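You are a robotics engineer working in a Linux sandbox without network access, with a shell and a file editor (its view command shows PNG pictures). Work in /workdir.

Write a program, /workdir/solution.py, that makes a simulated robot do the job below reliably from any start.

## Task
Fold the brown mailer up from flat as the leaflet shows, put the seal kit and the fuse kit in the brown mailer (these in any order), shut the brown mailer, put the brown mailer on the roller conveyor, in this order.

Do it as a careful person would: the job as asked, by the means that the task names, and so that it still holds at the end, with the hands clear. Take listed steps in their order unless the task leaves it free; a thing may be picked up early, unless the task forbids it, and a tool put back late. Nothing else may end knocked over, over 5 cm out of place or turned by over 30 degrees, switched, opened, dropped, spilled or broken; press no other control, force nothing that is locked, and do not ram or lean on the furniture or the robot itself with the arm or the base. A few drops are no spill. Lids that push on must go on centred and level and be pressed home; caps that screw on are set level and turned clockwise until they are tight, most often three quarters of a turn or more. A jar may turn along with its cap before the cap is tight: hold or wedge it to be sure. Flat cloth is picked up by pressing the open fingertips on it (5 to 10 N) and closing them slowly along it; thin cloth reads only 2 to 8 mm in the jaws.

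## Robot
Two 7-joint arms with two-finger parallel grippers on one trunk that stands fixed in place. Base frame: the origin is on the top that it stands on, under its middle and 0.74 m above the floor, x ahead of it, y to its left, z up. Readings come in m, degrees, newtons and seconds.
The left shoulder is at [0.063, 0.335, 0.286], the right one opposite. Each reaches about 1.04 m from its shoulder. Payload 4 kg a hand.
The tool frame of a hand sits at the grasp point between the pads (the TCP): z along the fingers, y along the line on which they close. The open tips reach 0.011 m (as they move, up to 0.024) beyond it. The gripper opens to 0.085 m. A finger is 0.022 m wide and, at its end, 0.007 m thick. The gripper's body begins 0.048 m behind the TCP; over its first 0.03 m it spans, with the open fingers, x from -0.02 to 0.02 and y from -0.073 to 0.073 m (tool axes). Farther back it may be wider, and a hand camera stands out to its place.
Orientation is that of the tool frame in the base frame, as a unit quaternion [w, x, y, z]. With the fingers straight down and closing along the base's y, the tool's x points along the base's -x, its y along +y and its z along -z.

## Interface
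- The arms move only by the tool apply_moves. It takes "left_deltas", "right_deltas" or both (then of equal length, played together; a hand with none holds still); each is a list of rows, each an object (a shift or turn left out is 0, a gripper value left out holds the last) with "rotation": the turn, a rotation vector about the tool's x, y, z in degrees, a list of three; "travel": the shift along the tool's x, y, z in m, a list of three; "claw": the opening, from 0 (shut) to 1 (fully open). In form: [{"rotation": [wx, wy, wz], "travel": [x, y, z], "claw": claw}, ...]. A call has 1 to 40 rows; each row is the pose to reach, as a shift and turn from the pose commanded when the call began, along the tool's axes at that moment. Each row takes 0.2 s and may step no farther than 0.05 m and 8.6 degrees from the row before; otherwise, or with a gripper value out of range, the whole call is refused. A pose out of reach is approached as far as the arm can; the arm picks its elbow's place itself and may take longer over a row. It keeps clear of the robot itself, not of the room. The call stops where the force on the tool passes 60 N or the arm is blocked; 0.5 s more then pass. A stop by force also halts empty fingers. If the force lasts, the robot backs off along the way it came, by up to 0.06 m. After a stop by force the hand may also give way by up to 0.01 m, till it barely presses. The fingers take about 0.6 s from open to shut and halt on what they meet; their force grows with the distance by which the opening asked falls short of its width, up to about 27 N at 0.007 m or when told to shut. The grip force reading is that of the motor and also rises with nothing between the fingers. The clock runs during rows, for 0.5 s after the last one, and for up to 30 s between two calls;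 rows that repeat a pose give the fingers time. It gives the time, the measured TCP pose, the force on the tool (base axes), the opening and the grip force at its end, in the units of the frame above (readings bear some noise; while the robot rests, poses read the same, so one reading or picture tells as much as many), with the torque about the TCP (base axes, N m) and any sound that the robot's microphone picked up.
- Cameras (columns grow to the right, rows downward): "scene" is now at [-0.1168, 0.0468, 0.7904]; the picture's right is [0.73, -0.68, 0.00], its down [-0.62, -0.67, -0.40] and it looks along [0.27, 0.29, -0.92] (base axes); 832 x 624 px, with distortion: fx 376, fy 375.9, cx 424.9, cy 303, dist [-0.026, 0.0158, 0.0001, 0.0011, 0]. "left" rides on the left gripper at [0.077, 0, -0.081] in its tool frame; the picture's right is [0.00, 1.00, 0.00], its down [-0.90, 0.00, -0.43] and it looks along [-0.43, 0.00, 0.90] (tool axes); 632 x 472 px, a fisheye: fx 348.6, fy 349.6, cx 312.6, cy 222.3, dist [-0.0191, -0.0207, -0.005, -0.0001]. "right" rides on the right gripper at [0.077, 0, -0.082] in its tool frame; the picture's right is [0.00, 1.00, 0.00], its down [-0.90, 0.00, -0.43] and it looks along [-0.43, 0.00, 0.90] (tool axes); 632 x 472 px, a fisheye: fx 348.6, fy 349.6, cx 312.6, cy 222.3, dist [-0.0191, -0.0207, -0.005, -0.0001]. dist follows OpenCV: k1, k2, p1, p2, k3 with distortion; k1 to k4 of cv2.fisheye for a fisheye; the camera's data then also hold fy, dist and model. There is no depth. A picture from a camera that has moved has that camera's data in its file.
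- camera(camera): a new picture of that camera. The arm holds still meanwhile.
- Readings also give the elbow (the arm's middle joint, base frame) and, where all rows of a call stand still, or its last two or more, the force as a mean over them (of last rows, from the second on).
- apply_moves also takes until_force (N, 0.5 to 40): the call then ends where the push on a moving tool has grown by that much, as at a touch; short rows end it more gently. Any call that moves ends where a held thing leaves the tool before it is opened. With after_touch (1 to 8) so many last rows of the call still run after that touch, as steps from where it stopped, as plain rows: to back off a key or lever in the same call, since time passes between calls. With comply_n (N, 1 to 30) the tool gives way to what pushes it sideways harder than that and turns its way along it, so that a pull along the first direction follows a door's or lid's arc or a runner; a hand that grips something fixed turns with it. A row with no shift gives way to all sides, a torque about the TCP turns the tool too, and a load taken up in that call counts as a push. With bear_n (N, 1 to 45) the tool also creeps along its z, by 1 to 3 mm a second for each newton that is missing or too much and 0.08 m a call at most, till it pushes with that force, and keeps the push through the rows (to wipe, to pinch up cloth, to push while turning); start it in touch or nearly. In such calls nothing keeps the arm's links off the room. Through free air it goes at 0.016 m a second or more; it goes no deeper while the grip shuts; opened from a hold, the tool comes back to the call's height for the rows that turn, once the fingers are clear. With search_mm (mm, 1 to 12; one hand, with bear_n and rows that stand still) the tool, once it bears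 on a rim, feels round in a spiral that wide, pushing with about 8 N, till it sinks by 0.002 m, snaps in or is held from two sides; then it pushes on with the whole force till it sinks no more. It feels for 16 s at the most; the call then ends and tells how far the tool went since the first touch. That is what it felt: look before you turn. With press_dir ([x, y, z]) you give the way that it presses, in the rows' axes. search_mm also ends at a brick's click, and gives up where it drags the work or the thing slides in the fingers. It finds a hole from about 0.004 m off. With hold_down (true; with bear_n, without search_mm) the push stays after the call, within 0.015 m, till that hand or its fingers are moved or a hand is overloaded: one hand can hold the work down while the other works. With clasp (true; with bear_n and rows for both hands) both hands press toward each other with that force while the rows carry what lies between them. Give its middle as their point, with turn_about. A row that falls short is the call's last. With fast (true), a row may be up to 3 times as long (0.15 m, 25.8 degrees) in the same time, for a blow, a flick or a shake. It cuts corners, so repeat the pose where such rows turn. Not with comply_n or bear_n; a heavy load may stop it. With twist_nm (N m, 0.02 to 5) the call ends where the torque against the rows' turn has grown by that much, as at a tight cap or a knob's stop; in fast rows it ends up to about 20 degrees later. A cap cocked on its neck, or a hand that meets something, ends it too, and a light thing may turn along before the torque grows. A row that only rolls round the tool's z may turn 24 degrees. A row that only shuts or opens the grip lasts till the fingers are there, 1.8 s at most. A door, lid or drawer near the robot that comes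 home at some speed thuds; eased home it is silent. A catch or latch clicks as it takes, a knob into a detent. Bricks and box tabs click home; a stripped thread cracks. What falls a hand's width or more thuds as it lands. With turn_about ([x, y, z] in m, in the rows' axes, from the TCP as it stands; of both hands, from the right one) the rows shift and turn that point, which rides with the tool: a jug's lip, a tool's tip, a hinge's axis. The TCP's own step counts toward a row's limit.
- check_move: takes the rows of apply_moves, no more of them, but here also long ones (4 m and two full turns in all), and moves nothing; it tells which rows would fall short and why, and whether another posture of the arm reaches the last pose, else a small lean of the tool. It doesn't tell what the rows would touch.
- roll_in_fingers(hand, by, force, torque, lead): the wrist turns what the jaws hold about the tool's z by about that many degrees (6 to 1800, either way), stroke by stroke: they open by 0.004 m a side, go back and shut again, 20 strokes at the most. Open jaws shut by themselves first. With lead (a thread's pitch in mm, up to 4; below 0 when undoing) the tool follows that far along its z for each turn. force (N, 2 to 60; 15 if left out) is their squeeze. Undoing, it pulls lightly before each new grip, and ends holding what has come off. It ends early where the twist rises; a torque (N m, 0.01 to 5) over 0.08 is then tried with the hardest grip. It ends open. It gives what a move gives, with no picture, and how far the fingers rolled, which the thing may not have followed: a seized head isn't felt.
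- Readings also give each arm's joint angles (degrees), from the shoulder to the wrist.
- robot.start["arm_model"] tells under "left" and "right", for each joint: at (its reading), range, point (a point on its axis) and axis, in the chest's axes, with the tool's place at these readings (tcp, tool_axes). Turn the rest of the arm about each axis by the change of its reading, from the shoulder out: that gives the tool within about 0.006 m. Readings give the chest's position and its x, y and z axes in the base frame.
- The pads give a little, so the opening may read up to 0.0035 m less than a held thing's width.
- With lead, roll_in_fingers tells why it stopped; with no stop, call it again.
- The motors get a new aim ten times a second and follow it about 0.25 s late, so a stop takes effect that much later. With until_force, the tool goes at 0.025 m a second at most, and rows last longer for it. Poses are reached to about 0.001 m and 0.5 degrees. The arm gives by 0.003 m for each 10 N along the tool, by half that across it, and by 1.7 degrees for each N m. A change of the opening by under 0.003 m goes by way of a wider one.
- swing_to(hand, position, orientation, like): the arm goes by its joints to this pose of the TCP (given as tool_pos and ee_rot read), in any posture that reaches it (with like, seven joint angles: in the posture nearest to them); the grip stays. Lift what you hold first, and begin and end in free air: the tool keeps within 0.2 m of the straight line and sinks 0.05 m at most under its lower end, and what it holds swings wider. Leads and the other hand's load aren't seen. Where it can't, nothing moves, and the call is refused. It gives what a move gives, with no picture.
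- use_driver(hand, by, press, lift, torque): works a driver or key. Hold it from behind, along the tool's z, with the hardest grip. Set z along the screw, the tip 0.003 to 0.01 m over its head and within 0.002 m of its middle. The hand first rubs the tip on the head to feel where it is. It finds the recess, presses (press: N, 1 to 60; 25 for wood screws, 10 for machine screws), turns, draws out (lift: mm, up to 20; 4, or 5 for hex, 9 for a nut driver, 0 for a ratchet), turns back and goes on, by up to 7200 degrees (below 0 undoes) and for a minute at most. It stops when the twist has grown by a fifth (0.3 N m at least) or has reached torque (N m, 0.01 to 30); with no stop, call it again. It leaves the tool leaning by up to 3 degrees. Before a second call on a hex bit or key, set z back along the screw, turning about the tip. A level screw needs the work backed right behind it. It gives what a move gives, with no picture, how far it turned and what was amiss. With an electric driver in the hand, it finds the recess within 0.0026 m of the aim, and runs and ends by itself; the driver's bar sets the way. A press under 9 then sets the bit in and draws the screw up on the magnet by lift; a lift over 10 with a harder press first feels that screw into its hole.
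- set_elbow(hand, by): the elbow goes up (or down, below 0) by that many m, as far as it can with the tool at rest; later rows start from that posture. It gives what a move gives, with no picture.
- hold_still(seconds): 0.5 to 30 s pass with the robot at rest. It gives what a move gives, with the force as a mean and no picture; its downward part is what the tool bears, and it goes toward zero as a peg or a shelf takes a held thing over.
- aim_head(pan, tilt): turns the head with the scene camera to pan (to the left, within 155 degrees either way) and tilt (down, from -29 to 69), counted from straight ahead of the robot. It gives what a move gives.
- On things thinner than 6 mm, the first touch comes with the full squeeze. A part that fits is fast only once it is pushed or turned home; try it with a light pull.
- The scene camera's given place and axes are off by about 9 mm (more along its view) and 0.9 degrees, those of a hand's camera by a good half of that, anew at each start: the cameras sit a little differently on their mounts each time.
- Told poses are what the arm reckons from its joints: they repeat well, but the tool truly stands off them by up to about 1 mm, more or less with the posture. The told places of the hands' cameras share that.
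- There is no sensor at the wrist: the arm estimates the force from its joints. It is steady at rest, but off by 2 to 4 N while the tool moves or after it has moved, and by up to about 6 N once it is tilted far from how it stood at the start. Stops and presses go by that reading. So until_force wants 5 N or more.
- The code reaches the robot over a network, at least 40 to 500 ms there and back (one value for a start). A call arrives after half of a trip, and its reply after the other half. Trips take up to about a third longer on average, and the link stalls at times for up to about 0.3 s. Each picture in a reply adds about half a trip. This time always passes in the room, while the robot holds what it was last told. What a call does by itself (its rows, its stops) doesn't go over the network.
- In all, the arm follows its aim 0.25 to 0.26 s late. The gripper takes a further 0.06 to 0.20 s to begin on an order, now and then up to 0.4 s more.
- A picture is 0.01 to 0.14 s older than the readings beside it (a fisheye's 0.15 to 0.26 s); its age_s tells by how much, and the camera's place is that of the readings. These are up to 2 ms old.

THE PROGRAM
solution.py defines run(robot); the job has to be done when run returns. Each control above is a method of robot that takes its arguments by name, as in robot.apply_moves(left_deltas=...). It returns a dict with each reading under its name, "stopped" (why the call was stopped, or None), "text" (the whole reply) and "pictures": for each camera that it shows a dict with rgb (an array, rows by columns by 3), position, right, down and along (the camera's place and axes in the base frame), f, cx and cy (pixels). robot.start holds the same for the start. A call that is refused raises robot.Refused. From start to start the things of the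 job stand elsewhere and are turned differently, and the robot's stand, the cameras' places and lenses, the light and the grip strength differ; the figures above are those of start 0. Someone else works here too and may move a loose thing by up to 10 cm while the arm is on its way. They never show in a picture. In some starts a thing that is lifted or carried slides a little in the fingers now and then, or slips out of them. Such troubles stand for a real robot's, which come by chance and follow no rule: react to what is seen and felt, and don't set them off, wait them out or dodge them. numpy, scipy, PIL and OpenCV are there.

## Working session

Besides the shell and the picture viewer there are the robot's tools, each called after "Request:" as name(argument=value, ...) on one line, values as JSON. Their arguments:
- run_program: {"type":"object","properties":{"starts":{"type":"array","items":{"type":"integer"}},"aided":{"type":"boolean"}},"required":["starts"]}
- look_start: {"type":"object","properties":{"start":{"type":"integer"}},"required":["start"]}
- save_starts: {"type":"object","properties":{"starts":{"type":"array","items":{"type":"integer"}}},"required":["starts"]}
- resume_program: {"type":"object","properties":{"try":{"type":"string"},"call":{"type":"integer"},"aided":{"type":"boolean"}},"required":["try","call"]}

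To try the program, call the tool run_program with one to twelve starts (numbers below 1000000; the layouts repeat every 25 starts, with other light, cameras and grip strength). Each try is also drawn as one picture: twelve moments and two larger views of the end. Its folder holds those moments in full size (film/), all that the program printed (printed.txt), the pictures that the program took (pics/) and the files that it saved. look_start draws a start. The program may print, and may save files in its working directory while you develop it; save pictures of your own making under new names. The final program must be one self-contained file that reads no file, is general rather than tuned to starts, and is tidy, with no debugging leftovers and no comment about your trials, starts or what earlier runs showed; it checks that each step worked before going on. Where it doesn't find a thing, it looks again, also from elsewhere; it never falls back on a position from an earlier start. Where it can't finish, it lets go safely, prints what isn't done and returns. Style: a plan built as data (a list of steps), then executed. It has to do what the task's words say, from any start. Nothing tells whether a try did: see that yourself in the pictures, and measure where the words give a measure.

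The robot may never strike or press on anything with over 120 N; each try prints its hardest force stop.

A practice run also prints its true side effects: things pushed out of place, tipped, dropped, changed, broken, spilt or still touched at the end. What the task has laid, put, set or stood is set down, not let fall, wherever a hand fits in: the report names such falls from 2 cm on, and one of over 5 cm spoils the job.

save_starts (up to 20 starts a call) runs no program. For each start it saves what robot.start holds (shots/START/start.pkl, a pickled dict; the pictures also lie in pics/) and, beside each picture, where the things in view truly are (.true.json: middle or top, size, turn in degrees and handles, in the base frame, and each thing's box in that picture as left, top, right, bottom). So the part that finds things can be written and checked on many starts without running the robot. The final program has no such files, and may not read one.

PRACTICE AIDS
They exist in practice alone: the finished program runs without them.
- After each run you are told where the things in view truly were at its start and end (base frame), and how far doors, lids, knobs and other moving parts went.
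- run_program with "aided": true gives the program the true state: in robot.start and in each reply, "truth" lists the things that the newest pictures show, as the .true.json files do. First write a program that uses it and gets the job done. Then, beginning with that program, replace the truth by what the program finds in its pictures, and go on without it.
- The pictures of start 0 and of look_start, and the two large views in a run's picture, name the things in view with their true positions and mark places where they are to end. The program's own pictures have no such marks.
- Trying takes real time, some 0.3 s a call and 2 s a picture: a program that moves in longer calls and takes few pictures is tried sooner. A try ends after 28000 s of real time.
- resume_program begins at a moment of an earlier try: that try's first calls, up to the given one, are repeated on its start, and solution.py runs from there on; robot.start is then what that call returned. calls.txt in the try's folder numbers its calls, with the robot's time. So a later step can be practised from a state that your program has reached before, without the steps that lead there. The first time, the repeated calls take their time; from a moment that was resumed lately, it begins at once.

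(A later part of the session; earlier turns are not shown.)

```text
truly, at the start (base frame, m): brown mailer middle [0.232, 0.229, 0.002], turned 108.0 degrees; seal kit middle [0.24, -0.045, 0.009], turned 115.0 degrees; brown mailer inside top [0.228, 0.228, 0.003], turned 108.0 degrees; fuse kit middle [0.107, -0.181, 0.009], turned 89.0 degrees; roller conveyor top [0.085, 0.575, 0.05], turned 90.0 degrees; first dispatch roller middle [0.287, 0.575, 0.038], turned to 0.0 degrees (shut 0.0, open 360.0); second dispatch roller middle [0.256, 0.575, 0.038], turned to 0.0 degrees (shut 0.0, open 360.0); brown mailer left inner wall middle [0.289, 0.055, 0.002], turned to 0.0 degrees (shut 90.0, open 0.0); third dispatch roller middle [0.225, 0.575, 0.038], turned to 0.0 degrees (shut 0.0, open 360.0); brown mailer left wall top middle [0.279, 0.086, 0.002], turned to 0.0 degrees (shut 90.0, open 0.0); brown mailer left front ear middle [0.344, 0.152, 0.002], turned to -0.0 degrees (shut 90.0, open 0.0); brown mailer left outer wall middle [0.269, 0.117, 0.002], turned to -0.0 degrees (shut 90.0, open 0.0); fourth dispatch roller middle [0.194, 0.575, 0.038], turned to 0.0 degrees (shut 0.0, open 360.0); fifth dispatch roller middle [0.163, 0.575, 0.038], turned to 0.0 degrees (shut 0.0, open 360.0); brown mailer left back ear middle [0.188, 0.101, 0.002], turned to 0.0 degrees (shut 90.0, open 0.0); brown mailer front wall middle [0.311, 0.255, 0.002], turned to 0.0 degrees (shut 90.0, open 0.0)
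truly, at the end (base frame, m): roller conveyor top [0.085, 0.575, 0.05], turned 90.0 degrees; brown mailer right wall top middle [0.18, 0.487, 0.11], turned to 93.3 degrees (shut 90.0, open 0.0); brown mailer back wall middle [0.234, 0.572, 0.081], turned to 91.3 degrees (shut 90.0, open 0.0); brown mailer lid middle [0.181, 0.573, 0.109], turned to 90.6 degrees (shut 90.0, open 0.0); brown mailer right lid wing middle [0.181, 0.497, 0.087], turned to 94.9 degrees (shut 90.0, open 0.0); brown mailer right outer wall middle [0.18, 0.484, 0.081], turned to 89.5 degrees (shut 90.0, open 0.0); first dispatch roller middle [0.287, 0.575, 0.038], turned to 0.0 degrees (shut 0.0, open 360.0); second dispatch roller middle [0.256, 0.575, 0.038], turned to 0.0 degrees (shut 0.0, open 360.0); brown mailer left wall top middle [0.181, 0.658, 0.11], turned to 92.6 degrees (shut 90.0, open 0.0); third dispatch roller middle [0.225, 0.575, 0.038], turned to -1.9 degrees (shut 0.0, open 360.0); fourth dispatch roller middle [0.194, 0.575, 0.038], turned to -0.7 degrees (shut 0.0, open 360.0); brown mailer left inner wall middle [0.181, 0.654, 0.081], turned to 86.7 degrees (shut 90.0, open 0.0); brown mailer front wall middle [0.125, 0.573, 0.081], turned to 87.8 degrees (shut 90.0, open 0.0); brown mailer left outer wall middle [0.181, 0.661, 0.081], turned to 89.5 degrees (shut 90.0, open 0.0); fifth dispatch roller middle [0.163, 0.575, 0.038], turned to -0.1 degrees (shut 0.0, open 360.0); sixth dispatch roller middle [0.132, 0.575, 0.038], turned to -0.1 degrees (shut 0.0, open 360.0)
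truly, parts that move: first dispatch roller turns from 0 (shut) to 360 (open) degrees: 0 at the start, 0 to 0 on the way, 0 at the end; second dispatch roller turns from 0 (shut) to 360 (open) degrees: 0 at the start, 0 to 0 on the way, 0 at the end; brown mailer left inner wall turns from 90 (shut) to 0 (open) degrees: 0 at the start, 0 to 111.5 on the way, 86.7 at the end; third dispatch roller turns from 0 (shut) to 360 (open) degrees: 0 at the start, -1.9 to 0 on the way, -1.9 at the end; brown mailer left wall top turns from 90 (shut) to 0 (open) degrees: 0 at the start, 0 to 98.3 on the way, 92.6 at the end; brown mailer left front ear turns from 90 (shut) to 0 (open) degrees: -0 at the start, -58.4 to 152.6 on the way, 89.5 at the end; brown mailer left outer wall turns from 90 (shut) to 0 (open) degrees: -0 at the start, -0 to 90.4 on the way, 89.5 at the end; fourth dispatch roller turns from 0 (shut) to 360 (open) degrees: 0 at the start, -0.7 to 0 on the way, -0.7 at the end
Could not put the fuse kit in the mailer: the fuse kit is not between the fingers.
The mailer is folded, packed, shut and on the conveyor.

start 63: the program ran to its end; ended at 1500 s after 655 calls; force stops 0; side effects: none; picture: runs/043_start63/film.png
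truly, at the start (base frame, m): brown mailer middle [0.176, 0.229, 0.002], turned 88.0 degrees; seal kit middle [0.203, -0.069, 0.009], turned 6.0 degrees; brown mailer inside top [0.172, 0.229, 0.003], turned 88.0 degrees; fuse kit middle [0.102, -0.153, 0.009], turned 15.0 degrees; roller conveyor top [0.035, 0.575, 0.05], turned 90.0 degrees; brown mailer left front ear middle [0.253, 0.117, 0.002], turned to -0.0 degrees (shut 90.0, open 0.0); first dispatch roller middle [0.237, 0.575, 0.038], turned to 0.0 degrees (shut 0.0, open 360.0); brown mailer left inner wall middle [0.168, 0.046, 0.002], turned to 0.0 degrees (shut 90.0, open 0.0); brown mailer left wall top middle [0.17, 0.078, 0.002], turned to 0.0 degrees (shut 90.0, open 0.0); brown mailer front wall middle [0.259, 0.226, 0.002], turned to 0.0 degrees (shut 90.0, open 0.0); brown mailer left outer wall middle [0.171, 0.111, 0.002], turned to -0.0 degrees (shut 90.0, open 0.0); second dispatch roller middle [0.206, 0.575, 0.038], turned to 0.0 degrees (shut 0.0, open 360.0); third dispatch roller middle [0.175, 0.575, 0.038], turned to 0.0 degrees (shut 0.0, open 360.0); fourth dispatch roller middle [0.144, 0.575, 0.038], turned to 0.0 degrees (shut 0.0, open 360.0); brown mailer left back ear middle [0.089, 0.124, 0.002], turned to 0.0 degrees (shut 90.0, open 0.0); brown mailer right front ear middle [0.262, 0.334, 0.002], turned to -0.0 degrees (shut 90.0, open 0.0)
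truly, at the end (base frame, m): roller conveyor top [0.035, 0.575, 0.05], turned 90.0 degrees; brown mailer right wall top middle [0.169, 0.489, 0.11], turned to 93.5 degrees (shut 90.0, open 0.0); brown mailer back wall middle [0.223, 0.574, 0.081], turned to 91.3 degrees (shut 90.0, open 0.0); brown mailer lid middle [0.169, 0.574, 0.11], turned to 89.8 degrees (shut 90.0, open 0.0); brown mailer right lid wing middle [0.169, 0.499, 0.088], turned to 94.9 degrees (shut 90.0, open 0.0); brown mailer right outer wall middle [0.169, 0.485, 0.081], turned to 89.5 degrees (shut 90.0, open 0.0); first dispatch roller middle [0.237, 0.575, 0.038], turned to 0.0 degrees (shut 0.0, open 360.0); brown mailer left wall top middle [0.17, 0.659, 0.11], turned to 92.8 degrees (shut 90.0, open 0.0); second dispatch roller middle [0.206, 0.575, 0.038], turned to -0.9 degrees (shut 0.0, open 360.0); third dispatch roller middle [0.175, 0.575, 0.038], turned to 0.1 degrees (shut 0.0, open 360.0); brown mailer left inner wall middle [0.17, 0.655, 0.081], turned to 86.5 degrees (shut 90.0, open 0.0); brown mailer front wall middle [0.114, 0.574, 0.081], turned to 87.3 degrees (shut 90.0, open 0.0); brown mailer left outer wall middle [0.17, 0.662, 0.081], turned to 89.5 degrees (shut 90.0, open 0.0); fourth dispatch roller middle [0.144, 0.575, 0.038], turned to -1.0 degrees (shut 0.0, open 360.0); fifth dispatch roller middle [0.113, 0.575, 0.038], turned to 0.0 degrees (shut 0.0, open 360.0); sixth dispatch roller middle [0.082, 0.575, 0.038], turned to 0.0 degrees (shut 0.0, open 360.0)
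truly, parts that move: brown mailer left front ear turns from 90 (shut) to 0 (open) degrees: -0 at the start, -53.3 to 152 on the way, 89.4 at the end; first dispatch roller turns from 0 (shut) to 360 (open) degrees: 0 at the start, 0 to 0 on the way, 0 at the end; brown mailer left inner wall turns from 90 (shut) to 0 (open) degrees: 0 at the start, 0 to 109.7 on the way, 86.5 at the end; brown mailer left wall top turns from 90 (shut) to 0 (open) degrees: 0 at the start, 0 to 96.4 on the way, 92.8 at the end; brown mailer front wall turns from 90 (shut) to 0 (open) degrees: 0 at the start, 0 to 153.3 on the way, 87.3 at the end; brown mailer left outer wall turns from 90 (shut) to 0 (open) degrees: -0 at the start, -0 to 90.4 on the way, 89.5 at the end; second dispatch roller turns from 0 (shut) to 360 (open) degrees: 0 at the start, -0.9 to 0 on the way, -0.9 at the end; third dispatch roller turns from 0 (shut) to 360 (open) degrees: 0 at the start, 0 to 1 on the way, 0.1 at the end
The mailer is folded, packed, shut and on the conveyor.

start 64: the program ran to its end; ended at 1436 s after 646 calls; force stops 0; side effects: none; picture: runs/043_start64/film.png
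truly, at the start (base frame, m): brown mailer middle [0.275, 0.244, 0.002], turned 64.0 degrees; seal kit middle [0.335, -0.172, 0.009], turned -89.0 degrees; brown mailer inside top [0.271, 0.246, 0.003], turned 64.0 degrees; fuse kit middle [0.171, -0.174, 0.009], turned 75.0 degrees; roller conveyor top [0.135, 0.625, 0.05], turned 90.0 degrees; brown mailer left front ear middle [0.301, 0.11, 0.002], turned to -0.0 degrees (shut 90.0, open 0.0); brown mailer left wall top middle [0.209, 0.108, 0.002], turned to 0.0 degrees (shut 90.0, open 0.0); brown mailer left inner wall middle [0.195, 0.079, 0.002], turned to 0.0 degrees (shut 90.0, open 0.0); brown mailer front wall middle [0.35, 0.208, 0.002], turned to 0.0 degrees (shut 90.0, open 0.0); brown mailer left outer wall middle [0.223, 0.138, 0.002], turned to -0.0 degrees (shut 90.0, open 0.0); first dispatch roller middle [0.337, 0.625, 0.038], turned to 0.0 degrees (shut 0.0, open 360.0); second dispatch roller middle [0.306, 0.625, 0.038], turned to 0.0 degrees (shut 0.0, open 360.0); third dispatch roller middle [0.275, 0.625, 0.038], turned to 0.0 degrees (shut 0.0, open 360.0); fourth dispatch roller middle [0.244, 0.625, 0.038], turned to 0.0 degrees (shut 0.0, open 360.0); fifth dispatch roller middle [0.213, 0.625, 0.038], turned to 0.0 degrees (shut 0.0, open 360.0); brown mailer left back ear middle [0.154, 0.182, 0.002], turned to 0.0 degrees (shut 90.0, open 0.0)
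truly, at the end (base frame, m): brown mailer right wall top middle [0.18, 0.543, 0.11], turned to 92.4 degrees (shut 90.0, open 0.0); brown mailer right lid wing middle [0.181, 0.553, 0.087], turned to 95.0 degrees (shut 90.0, open 0.0); brown mailer right outer wall middle [0.18, 0.539, 0.081], turned to 89.5 degrees (shut 90.0, open 0.0); brown mailer back wall middle [0.233, 0.628, 0.081], turned to 91.3 degrees (shut 90.0, open 0.0); brown mailer lid middle [0.18, 0.628, 0.109], turned to 90.7 degrees (shut 90.0, open 0.0); first dispatch roller middle [0.337, 0.625, 0.038], turned to 0.0 degrees (shut 0.0, open 360.0); second dispatch roller middle [0.306, 0.625, 0.038], turned to 0.0 degrees (shut 0.0, open 360.0); third dispatch roller middle [0.275, 0.625, 0.038], turned to 0.0 degrees (shut 0.0, open 360.0); fourth dispatch roller middle [0.244, 0.625, 0.038], turned to 0.0 degrees (shut 0.0, open 360.0); fifth dispatch roller middle [0.213, 0.625, 0.038], turned to -4.3 degrees (shut 0.0, open 360.0); brown mailer left wall top middle [0.18, 0.713, 0.11], turned to 91.6 degrees (shut 90.0, open 0.0); sixth dispatch roller middle [0.182, 0.625, 0.038], turned to -5.2 degrees (shut 0.0, open 360.0); brown mailer front wall middle [0.125, 0.628, 0.081], turned to 87.2 degrees (shut 90.0, open 0.0); brown mailer left inner wall middle [0.18, 0.709, 0.081], turned to 87.7 degrees (shut 90.0, open 0.0); brown mailer left outer wall middle [0.18, 0.717, 0.081], turned to 89.5 degrees (shut 90.0, open 0.0); seventh dispatch roller middle [0.151, 0.625, 0.038], turned to -4.0 degrees (shut 0.0, open 360.0)
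truly, parts that move: brown mailer left front ear turns from 90 (shut) to 0 (open) degrees: -0 at the start, -52.6 to 149.7 on the way, 89.4 at the end; brown mailer left wall top turns from 90 (shut) to 0 (open) degrees: 0 at the start, 0 to 93.3 on the way, 91.6 at the end; brown mailer left inner wall turns from 90 (shut) to 0 (open) degrees: 0 at the start, 0 to 108.5 on the way, 87.7 at the end; brown mailer front wall turns from 90 (shut) to 0 (open) degrees: 0 at the start, 0 to 153.1 on the way, 87.2 at the end; brown mailer left outer wall turns from 90 (shut) to 0 (open) degrees: -0 at the start, -0 to 90.4 on the way, 89.5 at the end; first dispatch roller turns from 0 (shut) to 360 (open) degrees: 0 at the start, 0 to 0 on the way, 0 at the end; second dispatch roller turns from 0 (shut) to 360 (open) degrees: 0 at the start, 0 to 0 on the way, 0 at the end; third dispatch roller turns from 0 (shut) to 360 (open) degrees: 0 at the start, 0 to 0 on the way, 0 at the end
The mailer is folded, packed, shut and on the conveyor.

start 66: the program ran to its end; ended at 1565 s after 662 calls; force stops 0; side effects: none; picture: runs/043_start66/film.png
truly, at the start (base frame, m): brown mailer middle [0.103, 0.162, 0.002], turned 105.0 degrees; seal kit middle [0.231, -0.125, 0.009], turned -150.0 degrees; brown mailer inside top [0.099, 0.161, 0.003], turned 105.0 degrees; fuse kit middle [0.046, -0.106, 0.009], turned 3.0 degrees; roller conveyor top [0.035, 0.575, 0.05], turned 90.0 degrees; brown mailer left front ear middle [0.21, 0.078, 0.002], turned to -0.0 degrees (shut 90.0, open 0.0); brown mailer left inner wall middle [0.15, -0.015, 0.002], turned to 0.0 degrees (shut 90.0, open 0.0); brown mailer left wall top middle [0.141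, 0.016, 0.002], turned to 0.0 degrees (shut 90.0, open 0.0); brown mailer left outer wall middle [0.133, 0.048, 0.002], turned to -0.0 degrees (shut 90.0, open 0.0); brown mailer front wall middle [0.183, 0.183, 0.002], turned to 0.0 degrees (shut 90.0, open 0.0); first dispatch roller middle [0.237, 0.575, 0.038], turned to 0.0 degrees (shut 0.0, open 360.0); second dispatch roller middle [0.206, 0.575, 0.038], turned to 0.0 degrees (shut 0.0, open 360.0); third dispatch roller middle [0.175, 0.575, 0.038], turned to 0.0 degrees (shut 0.0, open 360.0); brown mailer left back ear middle [0.051, 0.036, 0.002], turned to 0.0 degrees (shut 90.0, open 0.0); fourth dispatch roller middle [0.144, 0.575, 0.038], turned to 0.0 degrees (shut 0.0, open 360.0); brown mailer right front ear middle [0.155, 0.288, 0.002], turned to -0.0 degrees (shut 90.0, open 0.0)
truly, at the end (base frame, m): roller conveyor top [0.035, 0.575, 0.05], turned 90.0 degrees; brown mailer right wall top middle [0.17, 0.491, 0.11], turned to 93.3 degrees (shut 90.0, open 0.0); brown mailer back wall middle [0.223, 0.576, 0.081], turned to 91.3 degrees (shut 90.0, open 0.0); brown mailer lid middle [0.17, 0.577, 0.109], turned to 90.6 degrees (shut 90.0, open 0.0); brown mailer right lid wing middle [0.17, 0.501, 0.087], turned to 94.3 degrees (shut 90.0, open 0.0); brown mailer right outer wall middle [0.17, 0.488, 0.081], turned to 89.5 degrees (shut 90.0, open 0.0); brown mailer right inner wall middle [0.17, 0.495, 0.081], turned to 86.0 degrees (shut 90.0, open 0.0); first dispatch roller middle [0.237, 0.575, 0.038], turned to 0.0 degrees (shut 0.0, open 360.0); brown mailer left wall top middle [0.17, 0.662, 0.11], turned to 93.0 degrees (shut 90.0, open 0.0); second dispatch roller middle [0.206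, 0.575, 0.038], turned to -2.7 degrees (shut 0.0, open 360.0); third dispatch roller middle [0.175, 0.575, 0.038], turned to -2.0 degrees (shut 0.0, open 360.0); brown mailer left inner wall middle [0.17, 0.658, 0.081], turned to 86.3 degrees (shut 90.0, open 0.0); brown mailer front wall middle [0.115, 0.577, 0.081], turned to 88.0 degrees (shut 90.0, open 0.0); brown mailer left outer wall middle [0.17, 0.665, 0.081], turned to 89.6 degrees (shut 90.0, open 0.0); fourth dispatch roller middle [0.144, 0.575, 0.038], turned to -6.5 degrees (shut 0.0, open 360.0); fifth dispatch roller middle [0.113, 0.575, 0.038], turned to 0.0 degrees (shut 0.0, open 360.0)
truly, parts that move: brown mailer left front ear turns from 90 (shut) to 0 (open) degrees: -0 at the start, -54.3 to 152.2 on the way, 89.5 at the end; brown mailer left inner wall turns from 90 (shut) to 0 (open) degrees: 0 at the start, 0 to 110.3 on the way, 86.3 at the end; brown mailer left wall top turns from 90 (shut) to 0 (open) degrees: 0 at the start, 0 to 95.9 on the way, 93 at the end; brown mailer left outer wall turns from 90 (shut) to 0 (open) degrees: -0 at the start, -0 to 90.4 on the way, 89.6 at the end; brown mailer front wall turns from 90 (shut) to 0 (open) degrees: 0 at the start, 0 to 153.6 on the way, 88 at the end; first dispatch roller turns from 0 (shut) to 360 (open) degrees: 0 at the start, 0 to 0 on the way, 0 at the end; second dispatch roller turns from 0 (shut) to 360 (open) degrees: 0 at the start, -2.7 to 0 on the way, -2.7 at the end; third dispatch roller turns from 0 (shut) to 360 (open) degrees: 0 at the start, -2 to 0 on the way, -2 at the end
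The mailer is folded, packed, shut and on the conveyor.

start 67: the program ran to its end; ended at 1475 s after 661 calls; force stops 0; side effects: none; picture: runs/043_start67/film.png
truly, at the start (base frame, m): brown mailer middle [0.121, 0.161, 0.002], turned 63.0 degrees; seal kit middle [0.032, -0.175, 0.009], turned 2.0 degrees; brown mailer inside top [0.117, 0.163, 0.003], turned 63.0 degrees; fuse kit middle [0.226, -0.005, 0.009], turned -116.0 degrees; roller conveyor top [0.035, 0.575, 0.05], turned 90.0 degrees; first dispatch roller middle [0.237, 0.575, 0.038], turned to 0.0 degrees (shut 0.0, open 360.0); second dispatch roller middle [0.206, 0.575, 0.038], turned to 0.0 degrees (shut 0.0, open 360.0); brown mailer front wall middle [0.195, 0.122, 0.002], turned to 0.0 degrees (shut 90.0, open 0.0); brown mailer right front ear middle [0.244, 0.219, 0.002], turned to -0.0 degrees (shut 90.0, open 0.0); third dispatch roller middle [0.175, 0.575, 0.038], turned to 0.0 degrees (shut 0.0, open 360.0); brown mailer left front ear middle [0.143, 0.026, 0.002], turned to -0.0 degrees (shut 90.0, open 0.0); fourth dispatch roller middle [0.144, 0.575, 0.038], turned to 0.0 degrees (shut 0.0, open 360.0); fifth dispatch roller middle [0.113, 0.575, 0.038], turned to 0.0 degrees (shut 0.0, open 360.0); brown mailer right outer wall middle [0.175, 0.265, 0.002], turned to -0.0 degrees (shut 90.0, open 0.0); brown mailer left outer wall middle [0.066, 0.056, 0.002], turned to -0.0 degrees (shut 90.0, open 0.0); brown mailer right wall top middle [0.19, 0.295, 0.002], turned to 0.0 degrees (shut 90.0, open 0.0)
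truly, at the end (base frame, m): roller conveyor top [0.035, 0.575, 0.05], turned 90.0 degrees; brown mailer right wall top middle [0.171, 0.49, 0.11], turned to 93.1 degrees (shut 90.0, open 0.0); brown mailer back wall middle [0.225, 0.574, 0.081], turned to 91.3 degrees (shut 90.0, open 0.0); brown mailer lid middle [0.172, 0.575, 0.11], turned to 89.7 degrees (shut 90.0, open 0.0); brown mailer right lid wing middle [0.171, 0.5, 0.088], turned to 95.1 degrees (shut 90.0, open 0.0); brown mailer right outer wall middle [0.171, 0.486, 0.081], turned to 89.5 degrees (shut 90.0, open 0.0); first dispatch roller middle [0.237, 0.575, 0.038], turned to 0.0 degrees (shut 0.0, open 360.0); brown mailer left wall top middle [0.172, 0.66, 0.11], turned to 92.6 degrees (shut 90.0, open 0.0); second dispatch roller middle [0.206, 0.575, 0.038], turned to -6.4 degrees (shut 0.0, open 360.0); brown mailer left inner wall middle [0.172, 0.656, 0.081], turned to 86.7 degrees (shut 90.0, open 0.0); third dispatch roller middle [0.175, 0.575, 0.038], turned to -1.4 degrees (shut 0.0, open 360.0); brown mailer front wall middle [0.117, 0.575, 0.081], turned to 87.9 degrees (shut 90.0, open 0.0); brown mailer left outer wall middle [0.172, 0.663, 0.081], turned to 89.5 degrees (shut 90.0, open 0.0); fourth dispatch roller middle [0.144, 0.575, 0.038], turned to -0.0 degrees (shut 0.0, open 360.0); fifth dispatch roller middle [0.113, 0.575, 0.038], turned to 0.0 degrees (shut 0.0, open 360.0); sixth dispatch roller middle [0.082, 0.575, 0.038], turned to 0.0 degrees (shut 0.0, open 360.0)
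truly, parts that move: first dispatch roller turns from 0 (shut) to 360 (open) degrees: 0 at the start, 0 to 0 on the way, 0 at the end; second dispatch roller turns from 0 (shut) to 360 (open) degrees: 0 at the start, -6.4 to 0 on the way, -6.4 at the end; brown mailer front wall turns from 90 (shut) to 0 (open) degrees: 0 at the start, 0 to 152.6 on the way, 87.9 at the end; brown mailer right front ear turns from 90 (shut) to 0 (open) degrees: -0 at the start, -50.9 to 153.1 on the way, 89.5 at the end; third dispatch roller turns from 0 (shut) to 360 (open) degrees: 0 at the start, -1.4 to 0 on the way, -1.4 at the end; brown mailer left front ear turns from 90 (shut) to 0 (open) degrees: -0 at the start, -50.9 to 149.1 on the way, 89.5 at the end; fourth dispatch roller turns from 0 (shut) to 360 (open) degrees: 0 at the start, 0 to 0 on the way, -0 at the end; fifth dispatch roller turns from 0 (shut) to 360 (open) degrees: 0 at the start, 0 to 0 on the way, 0 at the end
The mailer is folded, packed, shut and on the conveyor.

start 68: the program ran to its end; ended at 1469 s after 647 calls; force stops 0; side effects: none; picture: runs/043_start68/film.png
truly, at the start (base frame, m): brown mailer middle [0.192, 0.214, 0.002], turned 104.0 degrees; seal kit middle [0.157, -0.125, 0.009], turned -16.0 degrees; brown mailer inside top [0.189, 0.213, 0.003], turned 104.0 degrees; fuse kit middle [0.26, -0.08, 0.009], turned -95.0 degrees; roller conveyor top [0.085, 0.625, 0.05], turned 90.0 degrees; brown mailer left front ear middle [0.299, 0.129, 0.002], turned to -0.0 degrees (shut 90.0, open 0.0); first dispatch roller middle [0.287, 0.625, 0.038], turned to 0.0 degrees (shut 0.0, open 360.0); second dispatch roller middle [0.256, 0.625, 0.038],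 turned to 0.0 degrees (shut 0.0, open 360.0); brown mailer left inner wall middle [0.238, 0.037, 0.002], turned to 0.0 degrees (shut 90.0, open 0.0); brown mailer left wall top middle [0.23, 0.068, 0.002], turned to 0.0 degrees (shut 90.0, open 0.0); brown mailer left outer wall middle [0.222, 0.1, 0.002], turned to -0.0 degrees (shut 90.0, open 0.0); brown mailer front wall middle [0.273, 0.235, 0.002], turned to 0.0 degrees (shut 90.0, open 0.0); third dispatch roller middle [0.225, 0.625, 0.038], turned to 0.0 degrees (shut 0.0, open 360.0); fourth dispatch roller middle [0.194, 0.625, 0.038], turned to 0.0 degrees (shut 0.0, open 360.0); brown mailer right front ear middle [0.245, 0.34, 0.002], turned to -0.0 degrees (shut 90.0, open 0.0); fifth dispatch roller middle [0.163, 0.625, 0.038], turned to 0.0 degrees (shut 0.0, open 360.0)
truly, at the end (base frame, m): roller conveyor top [0.085, 0.625, 0.05], turned 90.0 degrees; brown mailer right wall top middle [0.18, 0.538, 0.11], turned to 93.1 degrees (shut 90.0, open 0.0); brown mailer right lid wing middle [0.181, 0.548, 0.087], turned to 94.6 degrees (shut 90.0, open 0.0); brown mailer right outer wall middle [0.18, 0.535, 0.081], turned to 89.5 degrees (shut 90.0, open 0.0); brown mailer back wall middle [0.233, 0.624, 0.081], turned to 91.3 degrees (shut 90.0, open 0.0); brown mailer lid middle [0.18, 0.624, 0.109], turned to 90.7 degrees (shut 90.0, open 0.0); first dispatch roller middle [0.287, 0.625, 0.038], turned to 0.0 degrees (shut 0.0, open 360.0); second dispatch roller middle [0.256, 0.625, 0.038], turned to 0.0 degrees (shut 0.0, open 360.0); third dispatch roller middle [0.225, 0.625, 0.038], turned to -0.7 degrees (shut 0.0, open 360.0); brown mailer left wall top middle [0.18, 0.709, 0.11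], turned to 92.9 degrees (shut 90.0, open 0.0); fourth dispatch roller middle [0.194, 0.625, 0.038], turned to -0.2 degrees (shut 0.0, open 360.0); brown mailer front wall middle [0.125, 0.624, 0.081], turned to 87.3 degrees (shut 90.0, open 0.0); brown mailer left inner wall middle [0.18, 0.705, 0.081], turned to 86.4 degrees (shut 90.0, open 0.0); fifth dispatch roller middle [0.163, 0.625, 0.038], turned to 3.0 degrees (shut 0.0, open 360.0); brown mailer left outer wall middle [0.18, 0.712, 0.081], turned to 89.6 degrees (shut 90.0, open 0.0); sixth dispatch roller middle [0.132, 0.625, 0.038], turned to -3.0 degrees (shut 0.0, open 360.0)
truly, parts that move: brown mailer left front ear turns from 90 (shut) to 0 (open) degrees: -0 at the start, -53.4 to 151.2 on the way, 89.4 at the end; first dispatch roller turns from 0 (shut) to 360 (open) degrees: 0 at the start, 0 to 0 on the way, 0 at the end; second dispatch roller turns from 0 (shut) to 360 (open) degrees: 0 at the start, 0 to 0 on the way, 0 at the end; brown mailer left inner wall turns from 90 (shut) to 0 (open) degrees: 0 at the start, 0 to 109.7 on the way, 86.4 at the end; brown mailer left wall top turns from 90 (shut) to 0 (open) degrees: 0 at the start, 0 to 94.9 on the way, 92.9 at the end; brown mailer left outer wall turns from 90 (shut) to 0 (open) degrees: -0 at the start, -0 to 90.4 on the way, 89.6 at the end; brown mailer front wall turns from 90 (shut) to 0 (open) degrees: 0 at the start, 0 to 153.3 on the way, 87.3 at the end; third dispatch roller turns from 0 (shut) to 360 (open) degrees: 0 at the start, -0.7 to 0 on the way, -0.7 at the end
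The mailer is folded, packed, shut and on the conveyor.

start 52: the program ran to its end; ended at 1876 s after 851 calls; force stops 0; side effects: none; picture: runs/043_start52/film.png
truly, at the start (base frame, m): brown mailer middle [0.007, -0.169, 0.002], turned -101.0 degrees; seal kit middle [0.086, 0.112, 0.009], turned -26.0 degrees; brown mailer inside top [0.011, -0.169, 0.003], turned -101.0 degrees; fuse kit middle [0.235, 0.134, 0.009], turned -106.0 degrees; roller conveyor top [0.165, -0.575, 0.05], turned -90.0 degrees; leaflet middle [0.442, -0.133, 0.133], turned -93.0 degrees; fourteenth dispatch roller middle [0.366, -0.575, 0.038], turned to 0.0 degrees (shut 0.0, open 360.0); thirteenth dispatch roller middle [0.335, -0.575, 0.038], turned to 0.0 degrees (shut 0.0, open 360.0); twelfth dispatch roller middle [0.304, -0.575, 0.038], turned to 0.0 degrees (shut 0.0, open 360.0); eleventh dispatch roller middle [0.273, -0.575, 0.038], turned to 0.0 degrees (shut 0.0, open 360.0); tenth dispatch roller middle [0.242, -0.575, 0.038], turned to 0.0 degrees (shut 0.0, open 360.0); brown mailer left lid wing middle [0.189, -0.104, 0.002], turned to 0.0 degrees (shut 90.0, open 0.0); brown mailer tuck flap middle [0.246, -0.216, 0.002], turned to -0.0 degrees (shut 90.0, open 0.0); ninth dispatch roller middle [0.211, -0.575, 0.038], turned to 0.0 degrees (shut 0.0, open 360.0); brown mailer lid middle [0.169, -0.201, 0.002], turned to -0.0 degrees (shut 90.0, open 0.0); eighth dispatch roller middle [0.18, -0.575, 0.038], turned to 0.0 degrees (shut 0.0, open 360.0)
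truly, at the end (base frame, m): brown mailer left wall top middle [0.178, -0.49, 0.11], turned to 92.0 degrees (shut 90.0, open 0.0); brown mailer back wall middle [0.232, -0.575, 0.081], turned to 91.3 degrees (shut 90.0, open 0.0); brown mailer lid middle [0.179, -0.575, 0.109], turned to 90.5 degrees (shut 90.0, open 0.0); brown mailer left lid wing middle [0.179, -0.5, 0.087], turned to 96.1 degrees (shut 90.0, open 0.0); fourteenth dispatch roller middle [0.366, -0.575, 0.038], turned to 0.0 degrees (shut 0.0, open 360.0); thirteenth dispatch roller middle [0.335, -0.575, 0.038], turned to 0.0 degrees (shut 0.0, open 360.0); brown mailer left outer wall middle [0.178, -0.487, 0.081], turned to 89.5 degrees (shut 90.0, open 0.0); twelfth dispatch roller middle [0.304, -0.575, 0.038], turned to 0.0 degrees (shut 0.0, open 360.0); eleventh dispatch roller middle [0.273, -0.575, 0.038], turned to 0.0 degrees (shut 0.0, open 360.0); tenth dispatch roller middle [0.242, -0.575, 0.038], turned to 0.0 degrees (shut 0.0, open 360.0); brown mailer right wall top middle [0.179, -0.66, 0.111], turned to 90.3 degrees (shut 90.0, open 0.0); ninth dispatch roller middle [0.211, -0.575, 0.038], turned to 4.2 degrees (shut 0.0, open 360.0); brown mailer right inner wall middle [0.179, -0.657, 0.082], turned to 89.0 degrees (shut 90.0, open 0.0); brown mailer front wall middle [0.124, -0.575, 0.081], turned to 88.7 degrees (shut 90.0, open 0.0); eighth dispatch roller middle [0.18, -0.575, 0.038], turned to 2.4 degrees (shut 0.0, open 360.0); brown mailer right outer wall middle [0.179, -0.664, 0.081], turned to 89.5 degrees (shut 90.0, open 0.0)
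truly, parts that move: fourteenth dispatch roller turns from 0 (shut) to 360 (open) degrees: 0 at the start, 0 to 0 on the way, 0 at the end; thirteenth dispatch roller turns from 0 (shut) to 360 (open) degrees: 0 at the start, 0 to 0 on the way, 0 at the end; twelfth dispatch roller turns from 0 (shut) to 360 (open) degrees: 0 at the start, 0 to 0 on the way, 0 at the end; eleventh dispatch roller turns from 0 (shut) to 360 (open) degrees: 0 at the start, 0 to 0 on the way, 0 at the end; tenth dispatch roller turns from 0 (shut) to 360 (open) degrees: 0 at the start, 0 to 0 on the way, 0 at the end; brown mailer left lid wing turns from 90 (shut) to 0 (open) degrees: 0 at the start, -0.3 to 166.8 on the way, 96.1 at the end; brown mailer tuck flap turns from 90 (shut) to 0 (open) degrees: -0 at the start, -0 to 131.5 on the way, 89.1 at the end; ninth dispatch roller turns from 0 (shut) to 360 (open) degrees: 0 at the start, 0 to 4.2 on the way, 4.2 at the end
Could not raise the front wall: these folds are not as they should be: ['front'].
The mailer is folded, packed, shut and on the conveyor.
```

```bash
cd /workdir; ls; ls runs | tail -15; wc -l s/*.py; for s in 52 55 61; do echo "== $s"; grep -nE "BAD|FALSE|EXPECT|  !|REFUSED|AGAIN|  stop" runs/043_start$s/log.txt | cut -c1-220 | head -40; done
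```

```text
__pycache__
old
pics
runs
s
shots
solution.py
start0
w
042_start48
042_start57
042_start69
043_start52
043_start55
043_start56
043_start58
043_start59
043_start60
043_start61
043_start63
043_start64
043_start66
043_start67
043_start68
  354 s/a_core.py
  103 s/b_model.py
  332 s/b_vision.py
  322 s/c_fold.py
  287 s/d_pack.py
  129 s/dev.py
  130 s/e_plan.py
    1 s/opt.py
 1658 total
== 52
58:   578   EXPECT these folds are not as they should be: ['front'] 
59:   578 == #269 raise the front wall ('left',) AGAIN
== 55
12:   121   stop stopped in row 9 (left hand): the held thing left the tool; the commanded pose is now the measured one carry:1295<move_kit:1303<park_kit:1322
13:   121   EXPECT the fuse kit did not get there: stopped in row 9 (left hand): the held thing left the tool; the commanded pose is now the measured one carry:1296<move_kit:1303<park_kit:1322
14:   137 == #69 put the fuse kit aside  AGAIN
141:  1140   EXPECT the mailer is not where it was confirm:706<_confirm:1611<hold:819<crease_wing:1070
143:  1154 == #512 bend a wing of the lid ('right', 1) AGAIN
== 61
152:  1375   EXPECT the fuse kit is not between the fingers move_kit:1302<pack_kit:1336
153:  1392 == #556 put the fuse kit in the mailer  AGAIN
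178:  1588   stop stopped in row 4 (left hand): the held thing left the tool; the commanded pose is now the measured one shut_lid:1106
```

```bash
cd /workdir; sed -n 30,80p runs/043_start52/log.txt | cut -c1-260; echo ======; sed -n 125,160p runs/043_start55/log.txt | cut -c1-260; echo =====; sed -n 165,200p runs/043_start61/log.txt | cut -c1-260
```

```text
   309 == #147 turn the blank  
   309   find (-0.008 0.086 331.8) e(-0.1 -1.9 -0.2)  cpu0.2
   324    #153 apply_ wipe:1123<drag_once:1143<drag:1153<bring |  at(0.020 0.063 -30.0) F1 F9
   333   find (0.020 0.060 329.8) e(0.1 -1.8 -0.2)  cpu0.3
   341   confirm (232, 0) (117, 5) e(0.1 -1.8 -0.1)
   355    #168 apply_ wipe:1123<turn_blank:1178 |  at(0.057 0.158 19.1) F2 F8
   359    #169 apply_ wipe:1123<turn_blank:1178 |  at(0.047 0.205 42.4) F1 F7
   368   find (0.047 0.202 402.2) e(-0.3 -2.9 0.2)  cpu0.3
   368 == #174 turn the blank  
   368   find (0.047 0.202 402.2) e(-0.3 -2.8 0.2)  cpu0.3
   386    #180 apply_ wipe:1123<drag_once:1143<drag:1153<bring |  at(0.148 0.139 45.5) F1 F7
   394   find (0.148 0.136 405.5) e(-0.4 -1.6 0.5)  cpu0.2
   408    #190 apply_ wipe:1123<drag_once:1143<drag:1153<bring |  at(0.172 0.130 45.6) F1 F9
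   417   find (0.171 0.128 405.6) e(-0.6 -2.1 -0.4)  cpu0.2
   426   confirm (213, 0) (120, 0) e(-0.6 -2.1 0.0)
   439    #205 apply_ wipe:1123<turn_blank:1178 |  at(0.222 0.305 93.5) F9 F1
   446   find (0.221 0.303 453.5) e(-0.9 -2.5 -0.5)  cpu0.2
   446 == #211 raise the front wall ('left',) 
   446   find (0.221 0.302 453.5) e(-0.9 -2.5 -0.5)  cpu0.2
   464    #217 apply_ wipe:1123<drag_once:1143<drag:1153<bring |  at(0.215 0.210 90.0) F1 F8
   473   find (0.214 0.207 450.0) e(-0.7 -2.2 0.0)  cpu0.3
   487    #227 apply_ wipe:1123<drag_once:1143<drag:1153<bring |  at(0.214 0.204 90.0) F1 F6
   496   find (0.213 0.201 450.0) e(-1.0 -2.8 0.0)  cpu0.3
   506   confirm (192, 0) (169, 0) e(-1.0 -2.8 0.0)
   518   confirm (185, 0) (72, 3) e(-1.0 -2.8 0.0)
   537   edge felt 0.4 mm
   541    #255 apply_ raise_front_wall:869 |  front=8 F1 F29
   578   find (0.213 0.203 450.0) e(-0.4 -2.3 -0.0) front=10/8 fe+=-8/0 fe-=0/0 cpu0.5
   578   EXPECT these folds are not as they should be: ['front'] 
   578 == #269 raise the front wall ('left',) AGAIN
   578   find (0.213 0.203 450.0) e(-0.3 -2.3 -0.0) front=10/8 fe+=-7/0 fe-=0/0 cpu0.5
   589   confirm (189, 0) (168, 1) e(-0.3 -2.3 -0.0)
   600   confirm (186, 0) (67, 2) e(-0.3 -2.3 0.1)
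   607    #287 apply_ sound_table:282<get_under:843<_under:164 |  at(0.213 0.206 89.8) F2 F32
   619    #294 apply_ get_under:850<_under:1642<raise_front_wa |  front=18 F8 F31
   619   edge felt 1.1 mm
   623    #295 apply_ raise_front_wall:869 |  front=71 F6 F31
   626    #296 apply_ raise_front_wall:871 |  front=146 fe-=-23 fe+=-23 F23 F31
   642    #297 hold_s wait:293<raise_front_wall:872 |  front=155 fe-=-59 fe+=-59 F11 F31
   645    #298 apply_ raise_front_wall:873 |  front=93 fe-=-32 fe+=-32 F1 F31
   660   find (0.213 0.204 449.9) e(-0.5 -2.3 -0.1) front=93/93 fe+=-31/-32 fe-=-31/-32 cpu0.7
   660 == #309 measure the mailer from all sides  
   660   find (0.213 0.204 449.9) e(-0.4 -2.3 -0.1)  cpu0.3
   670   confirm (262, 0) (116, 0) e(-0.4 -2.3 -0.1)
   675    #317 apply_ slide:1200<bring:1218 |  front=89 F1 F1
   683    #318 apply_ slide:1202<bring:1218 |  at(0.250 0.258 -13.2) F1 F1
   685    #319 apply_ slide:1202<bring:1218 |  at(0.258 0.260 -29.6) F2 F2
   698   find (0.258 0.258 -29.6) e(0.3 -1.9 -0.0) front=93/89 cpu0.3
   698   find (0.258 0.258 -29.6) e(0.2 -2.0 -0.0) front=93/89 cpu0.3
   738   find (0.258 0.258 -29.6) e(0.3 -2.0 -0.0) front=93/89 cpu0.3
   738   find (0.258 0.260 -29.5) e(0.0 -0.2 0.0)  cpu0.3
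======
  1027    #449 apply_ let_go:334<withdraw:353 |  tuck=1 F1 F3
  1036   find (0.187 0.002 -45.5) e(-1.0 0.6 -0.5) r-=88/93 i-=91/86 o+=90/90 r+=88/94 i+=91/86 cpu0.7
  1036 == #455 bend the tuck flap ('right', -1) 
  1036   find (0.187 0.002 -45.5) e(-1.0 0.7 -0.5) r-=88/93 i-=91/86 r+=88/94 i+=91/86 cpu0.4
  1046   confirm (289, 1) (139, 0) e(-1.0 0.7 -0.3)
  1057    #464 apply_ slide:1202<bring:1218 |  at(0.199 -0.003 -90.0) F2 F3
  1067   find (0.198 -0.001 -90.4) e(-0.1 1.0 -0.4) be-=85/89 r-=88/93 i-=91/86 r+=88/94 i+=91/86 cpu0.5
  1075   confirm (287, 0) (330, 18) e(-0.1 1.0 -0.1)
  1079    #477 apply_ crease_tuck:1048 |  at(0.197 -0.001 -90.0) F1 F4
  1095    #482 apply_ crease_tuck:1052 |  tuck=130 F2 F2
  1099    #484 apply_ crease_tuck:1053 |  tuck=74 F1 F4
  1115   find (0.197 -0.001 -90.3) e(-0.5 1.2 -0.3) fe-=85/90 be-=85/89 r-=88/93 i-=91/86 r+=88/94 i+=91/86 tuck=73/74 cpu0.6
  1115 == #495 bend a wing of the lid ('right', 1) 
  1115   find (0.197 -0.001 -90.3) e(-0.5 1.3 -0.3) fe+=85/90 fe-=85/90 be-=85/89 r-=88/93 i-=91/86 r+=88/94 i+=91/86 cpu0.4
  1129   confirm (191, 0) (95, 0) e(-0.5 1.3 -0.3)
  1139    #504 apply_ hold:817<crease_wing:1070 |  at(0.192 -0.001 -89.7) F3 F3
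  1140   EXPECT the mailer is not where it was confirm:706<_confirm:1611<hold:819<crease_wing:1070
  1140   confirm (120, 58) (44, 0) e(5.5 0.3 -0.7)
  1154 == #512 bend a wing of the lid ('right', 1) AGAIN
  1154   find (0.191 -0.000 -90.0) e(0.0 0.7 0.0) fe+=85/90 fe-=85/90 be-=85/89 r-=88/93 i-=91/86 r+=88/94 i+=91/86 w+=0/0 cpu0.5
  1166   confirm (196, 0) (94, 0) e(0.0 0.7 -0.3)
  1176    #523 apply_ hold:817<crease_wing:1070 |  at(0.187 -0.001 -88.8) F4 F3
  1178   confirm (180, 22) (46, 0) e(4.0 0.7 -1.3)
  1195    #531 apply_ crease_wing:1073 |  lid=-49 w+=143 F34 F2
  1200    #532 apply_ crease_wing:1074 |  lid=-43 w+=164 F34 F1
  1202    #533 apply_ crease_wing:1075 |  w+=95 F34 F1
  1224   find (0.186 -0.000 -89.0) e(0.3 1.0 -0.0) fe+=85/90 fe-=85/90 be+=85/89 be-=84/89 r-=88/93 i-=91/86 r+=88/93 i+=91/86 w+=95/95 cpu0.5
  1224 == #545 bend a wing of the lid ('left', -1) 
  1224   find (0.186 -0.000 -89.1) e(0.3 0.9 -0.1) fe+=85/90 fe-=85/90 be+=85/89 be-=84/89 r-=88/93 i-=91/86 r+=88/93 i+=91/86 cpu0.4
  1234   confirm (208, 0) (137, 0) e(0.3 0.9 -0.0)
  1243    #554 apply_ slide:1202<bring:1218 |  at(0.200 -0.001 -90.0) F2 F3
  1253   find (0.200 -0.000 -90.3) e(-0.4 0.5 -0.3) fe+=84/90 fe-=84/90 be+=85/89 be-=84/89 r-=88/93 i-=91/86 r+=88/93 i+=91/86 cpu0.4
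  1266   confirm (218, 1) (92, 1) e(-0.4 0.5 -0.3)
  1276    #568 apply_ hold:817<crease_wing:1070 |  at(0.197 -0.002 -90.3) F2 F2
  1278   confirm (193, 20) (44, 1) e(3.6 0.5 0.0)
  1295    #576 apply_ crease_wing:1073 |  lid=-48 w-=145 F1 F35
=====
  1476   is_packed False
  1493   kit left seal kit (0.198 -0.266 -0.5) e(-2.5 -0.6 -0.5)
  1506   slip 4.0 true [ 3.1 -0.5  0.5] tilt 1
  1532   is_packed True
  1532 == #625 shut the mailer ('left', 1) 
  1532   find (0.192 -0.002 -90.8) e(0.5 -1.1 0.2) fe+=84/90 fe-=84/89 be+=84/89 be-=83/89 r-=88/93 i-=91/87 r+=88/93 i+=91/86 cpu0.4
  1553   confirm (320, 0) (135, 0) e(0.5 -1.1 -0.3)
  1566   confirm (314, 0) (91, 0) e(0.5 -1.1 -0.1)
  1577    #642 apply_ shut_lid:1102 |  back=90 lid=45 F3 F21
  1578    #643 apply_ shut_lid:1102 |  lid=52 F3 F21
  1581    #645 apply_ shut_lid:1106 |  lid=55 F2 F20
  1584    #646 apply_ shut_lid:1106 |  tuck=77 F4 F19
  1586    #647 apply_ shut_lid:1106 |  lid=58 tuck=98 F3 F19
  1588   stop stopped in row 4 (left hand): the held thing left the tool; the commanded pose is now the measured one shut_lid:1106
  1588    #648 apply_ shut_lid:1106 |  tuck=116 F4 F20
  1590    #649 apply_ shut_lid:1106 |  tuck=122 F4 F20
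  1592    #650 apply_ shut_lid:1106 |  lid=61 F6 F21
  1595    #651 apply_ shut_lid:1106 |  lid=67 tuck=118 F8 F20
  1596    #652 apply_ shut_lid:1108 |  lid=71 tuck=102 F5 F21
  1598    #653 apply_ shut_lid:1108 |  lid=79 tuck=98 at(0.188 0.000 -88.9) F4 F20
  1600    #654 apply_ shut_lid:1108 |  lid=85 tuck=94 F4 F20
  1601    #655 apply_ shut_lid:1108 |  lid=91 tuck=88 F3 F21
  1635   find (0.189 -0.000 -89.0) e(0.8 -1.2 0.0) fe+=84/90 fe-=84/90 back=92/91 lid=89/91 be+=84/89 be-=83/89 r-=88/93 i-=91/87 r+=88/93 i+=91/86 tuck=87/88 cpu0.8
  1635 == #668 put the mailer on the conveyor  
  1654   confirm (283, 0) (138, 0) e(0.8 -1.2 0.0)
  1660   confirm (283, 0) (75, 0) e(0.8 -1.2 0.0)
  1705   is_on_conveyor True
  1705 END
```

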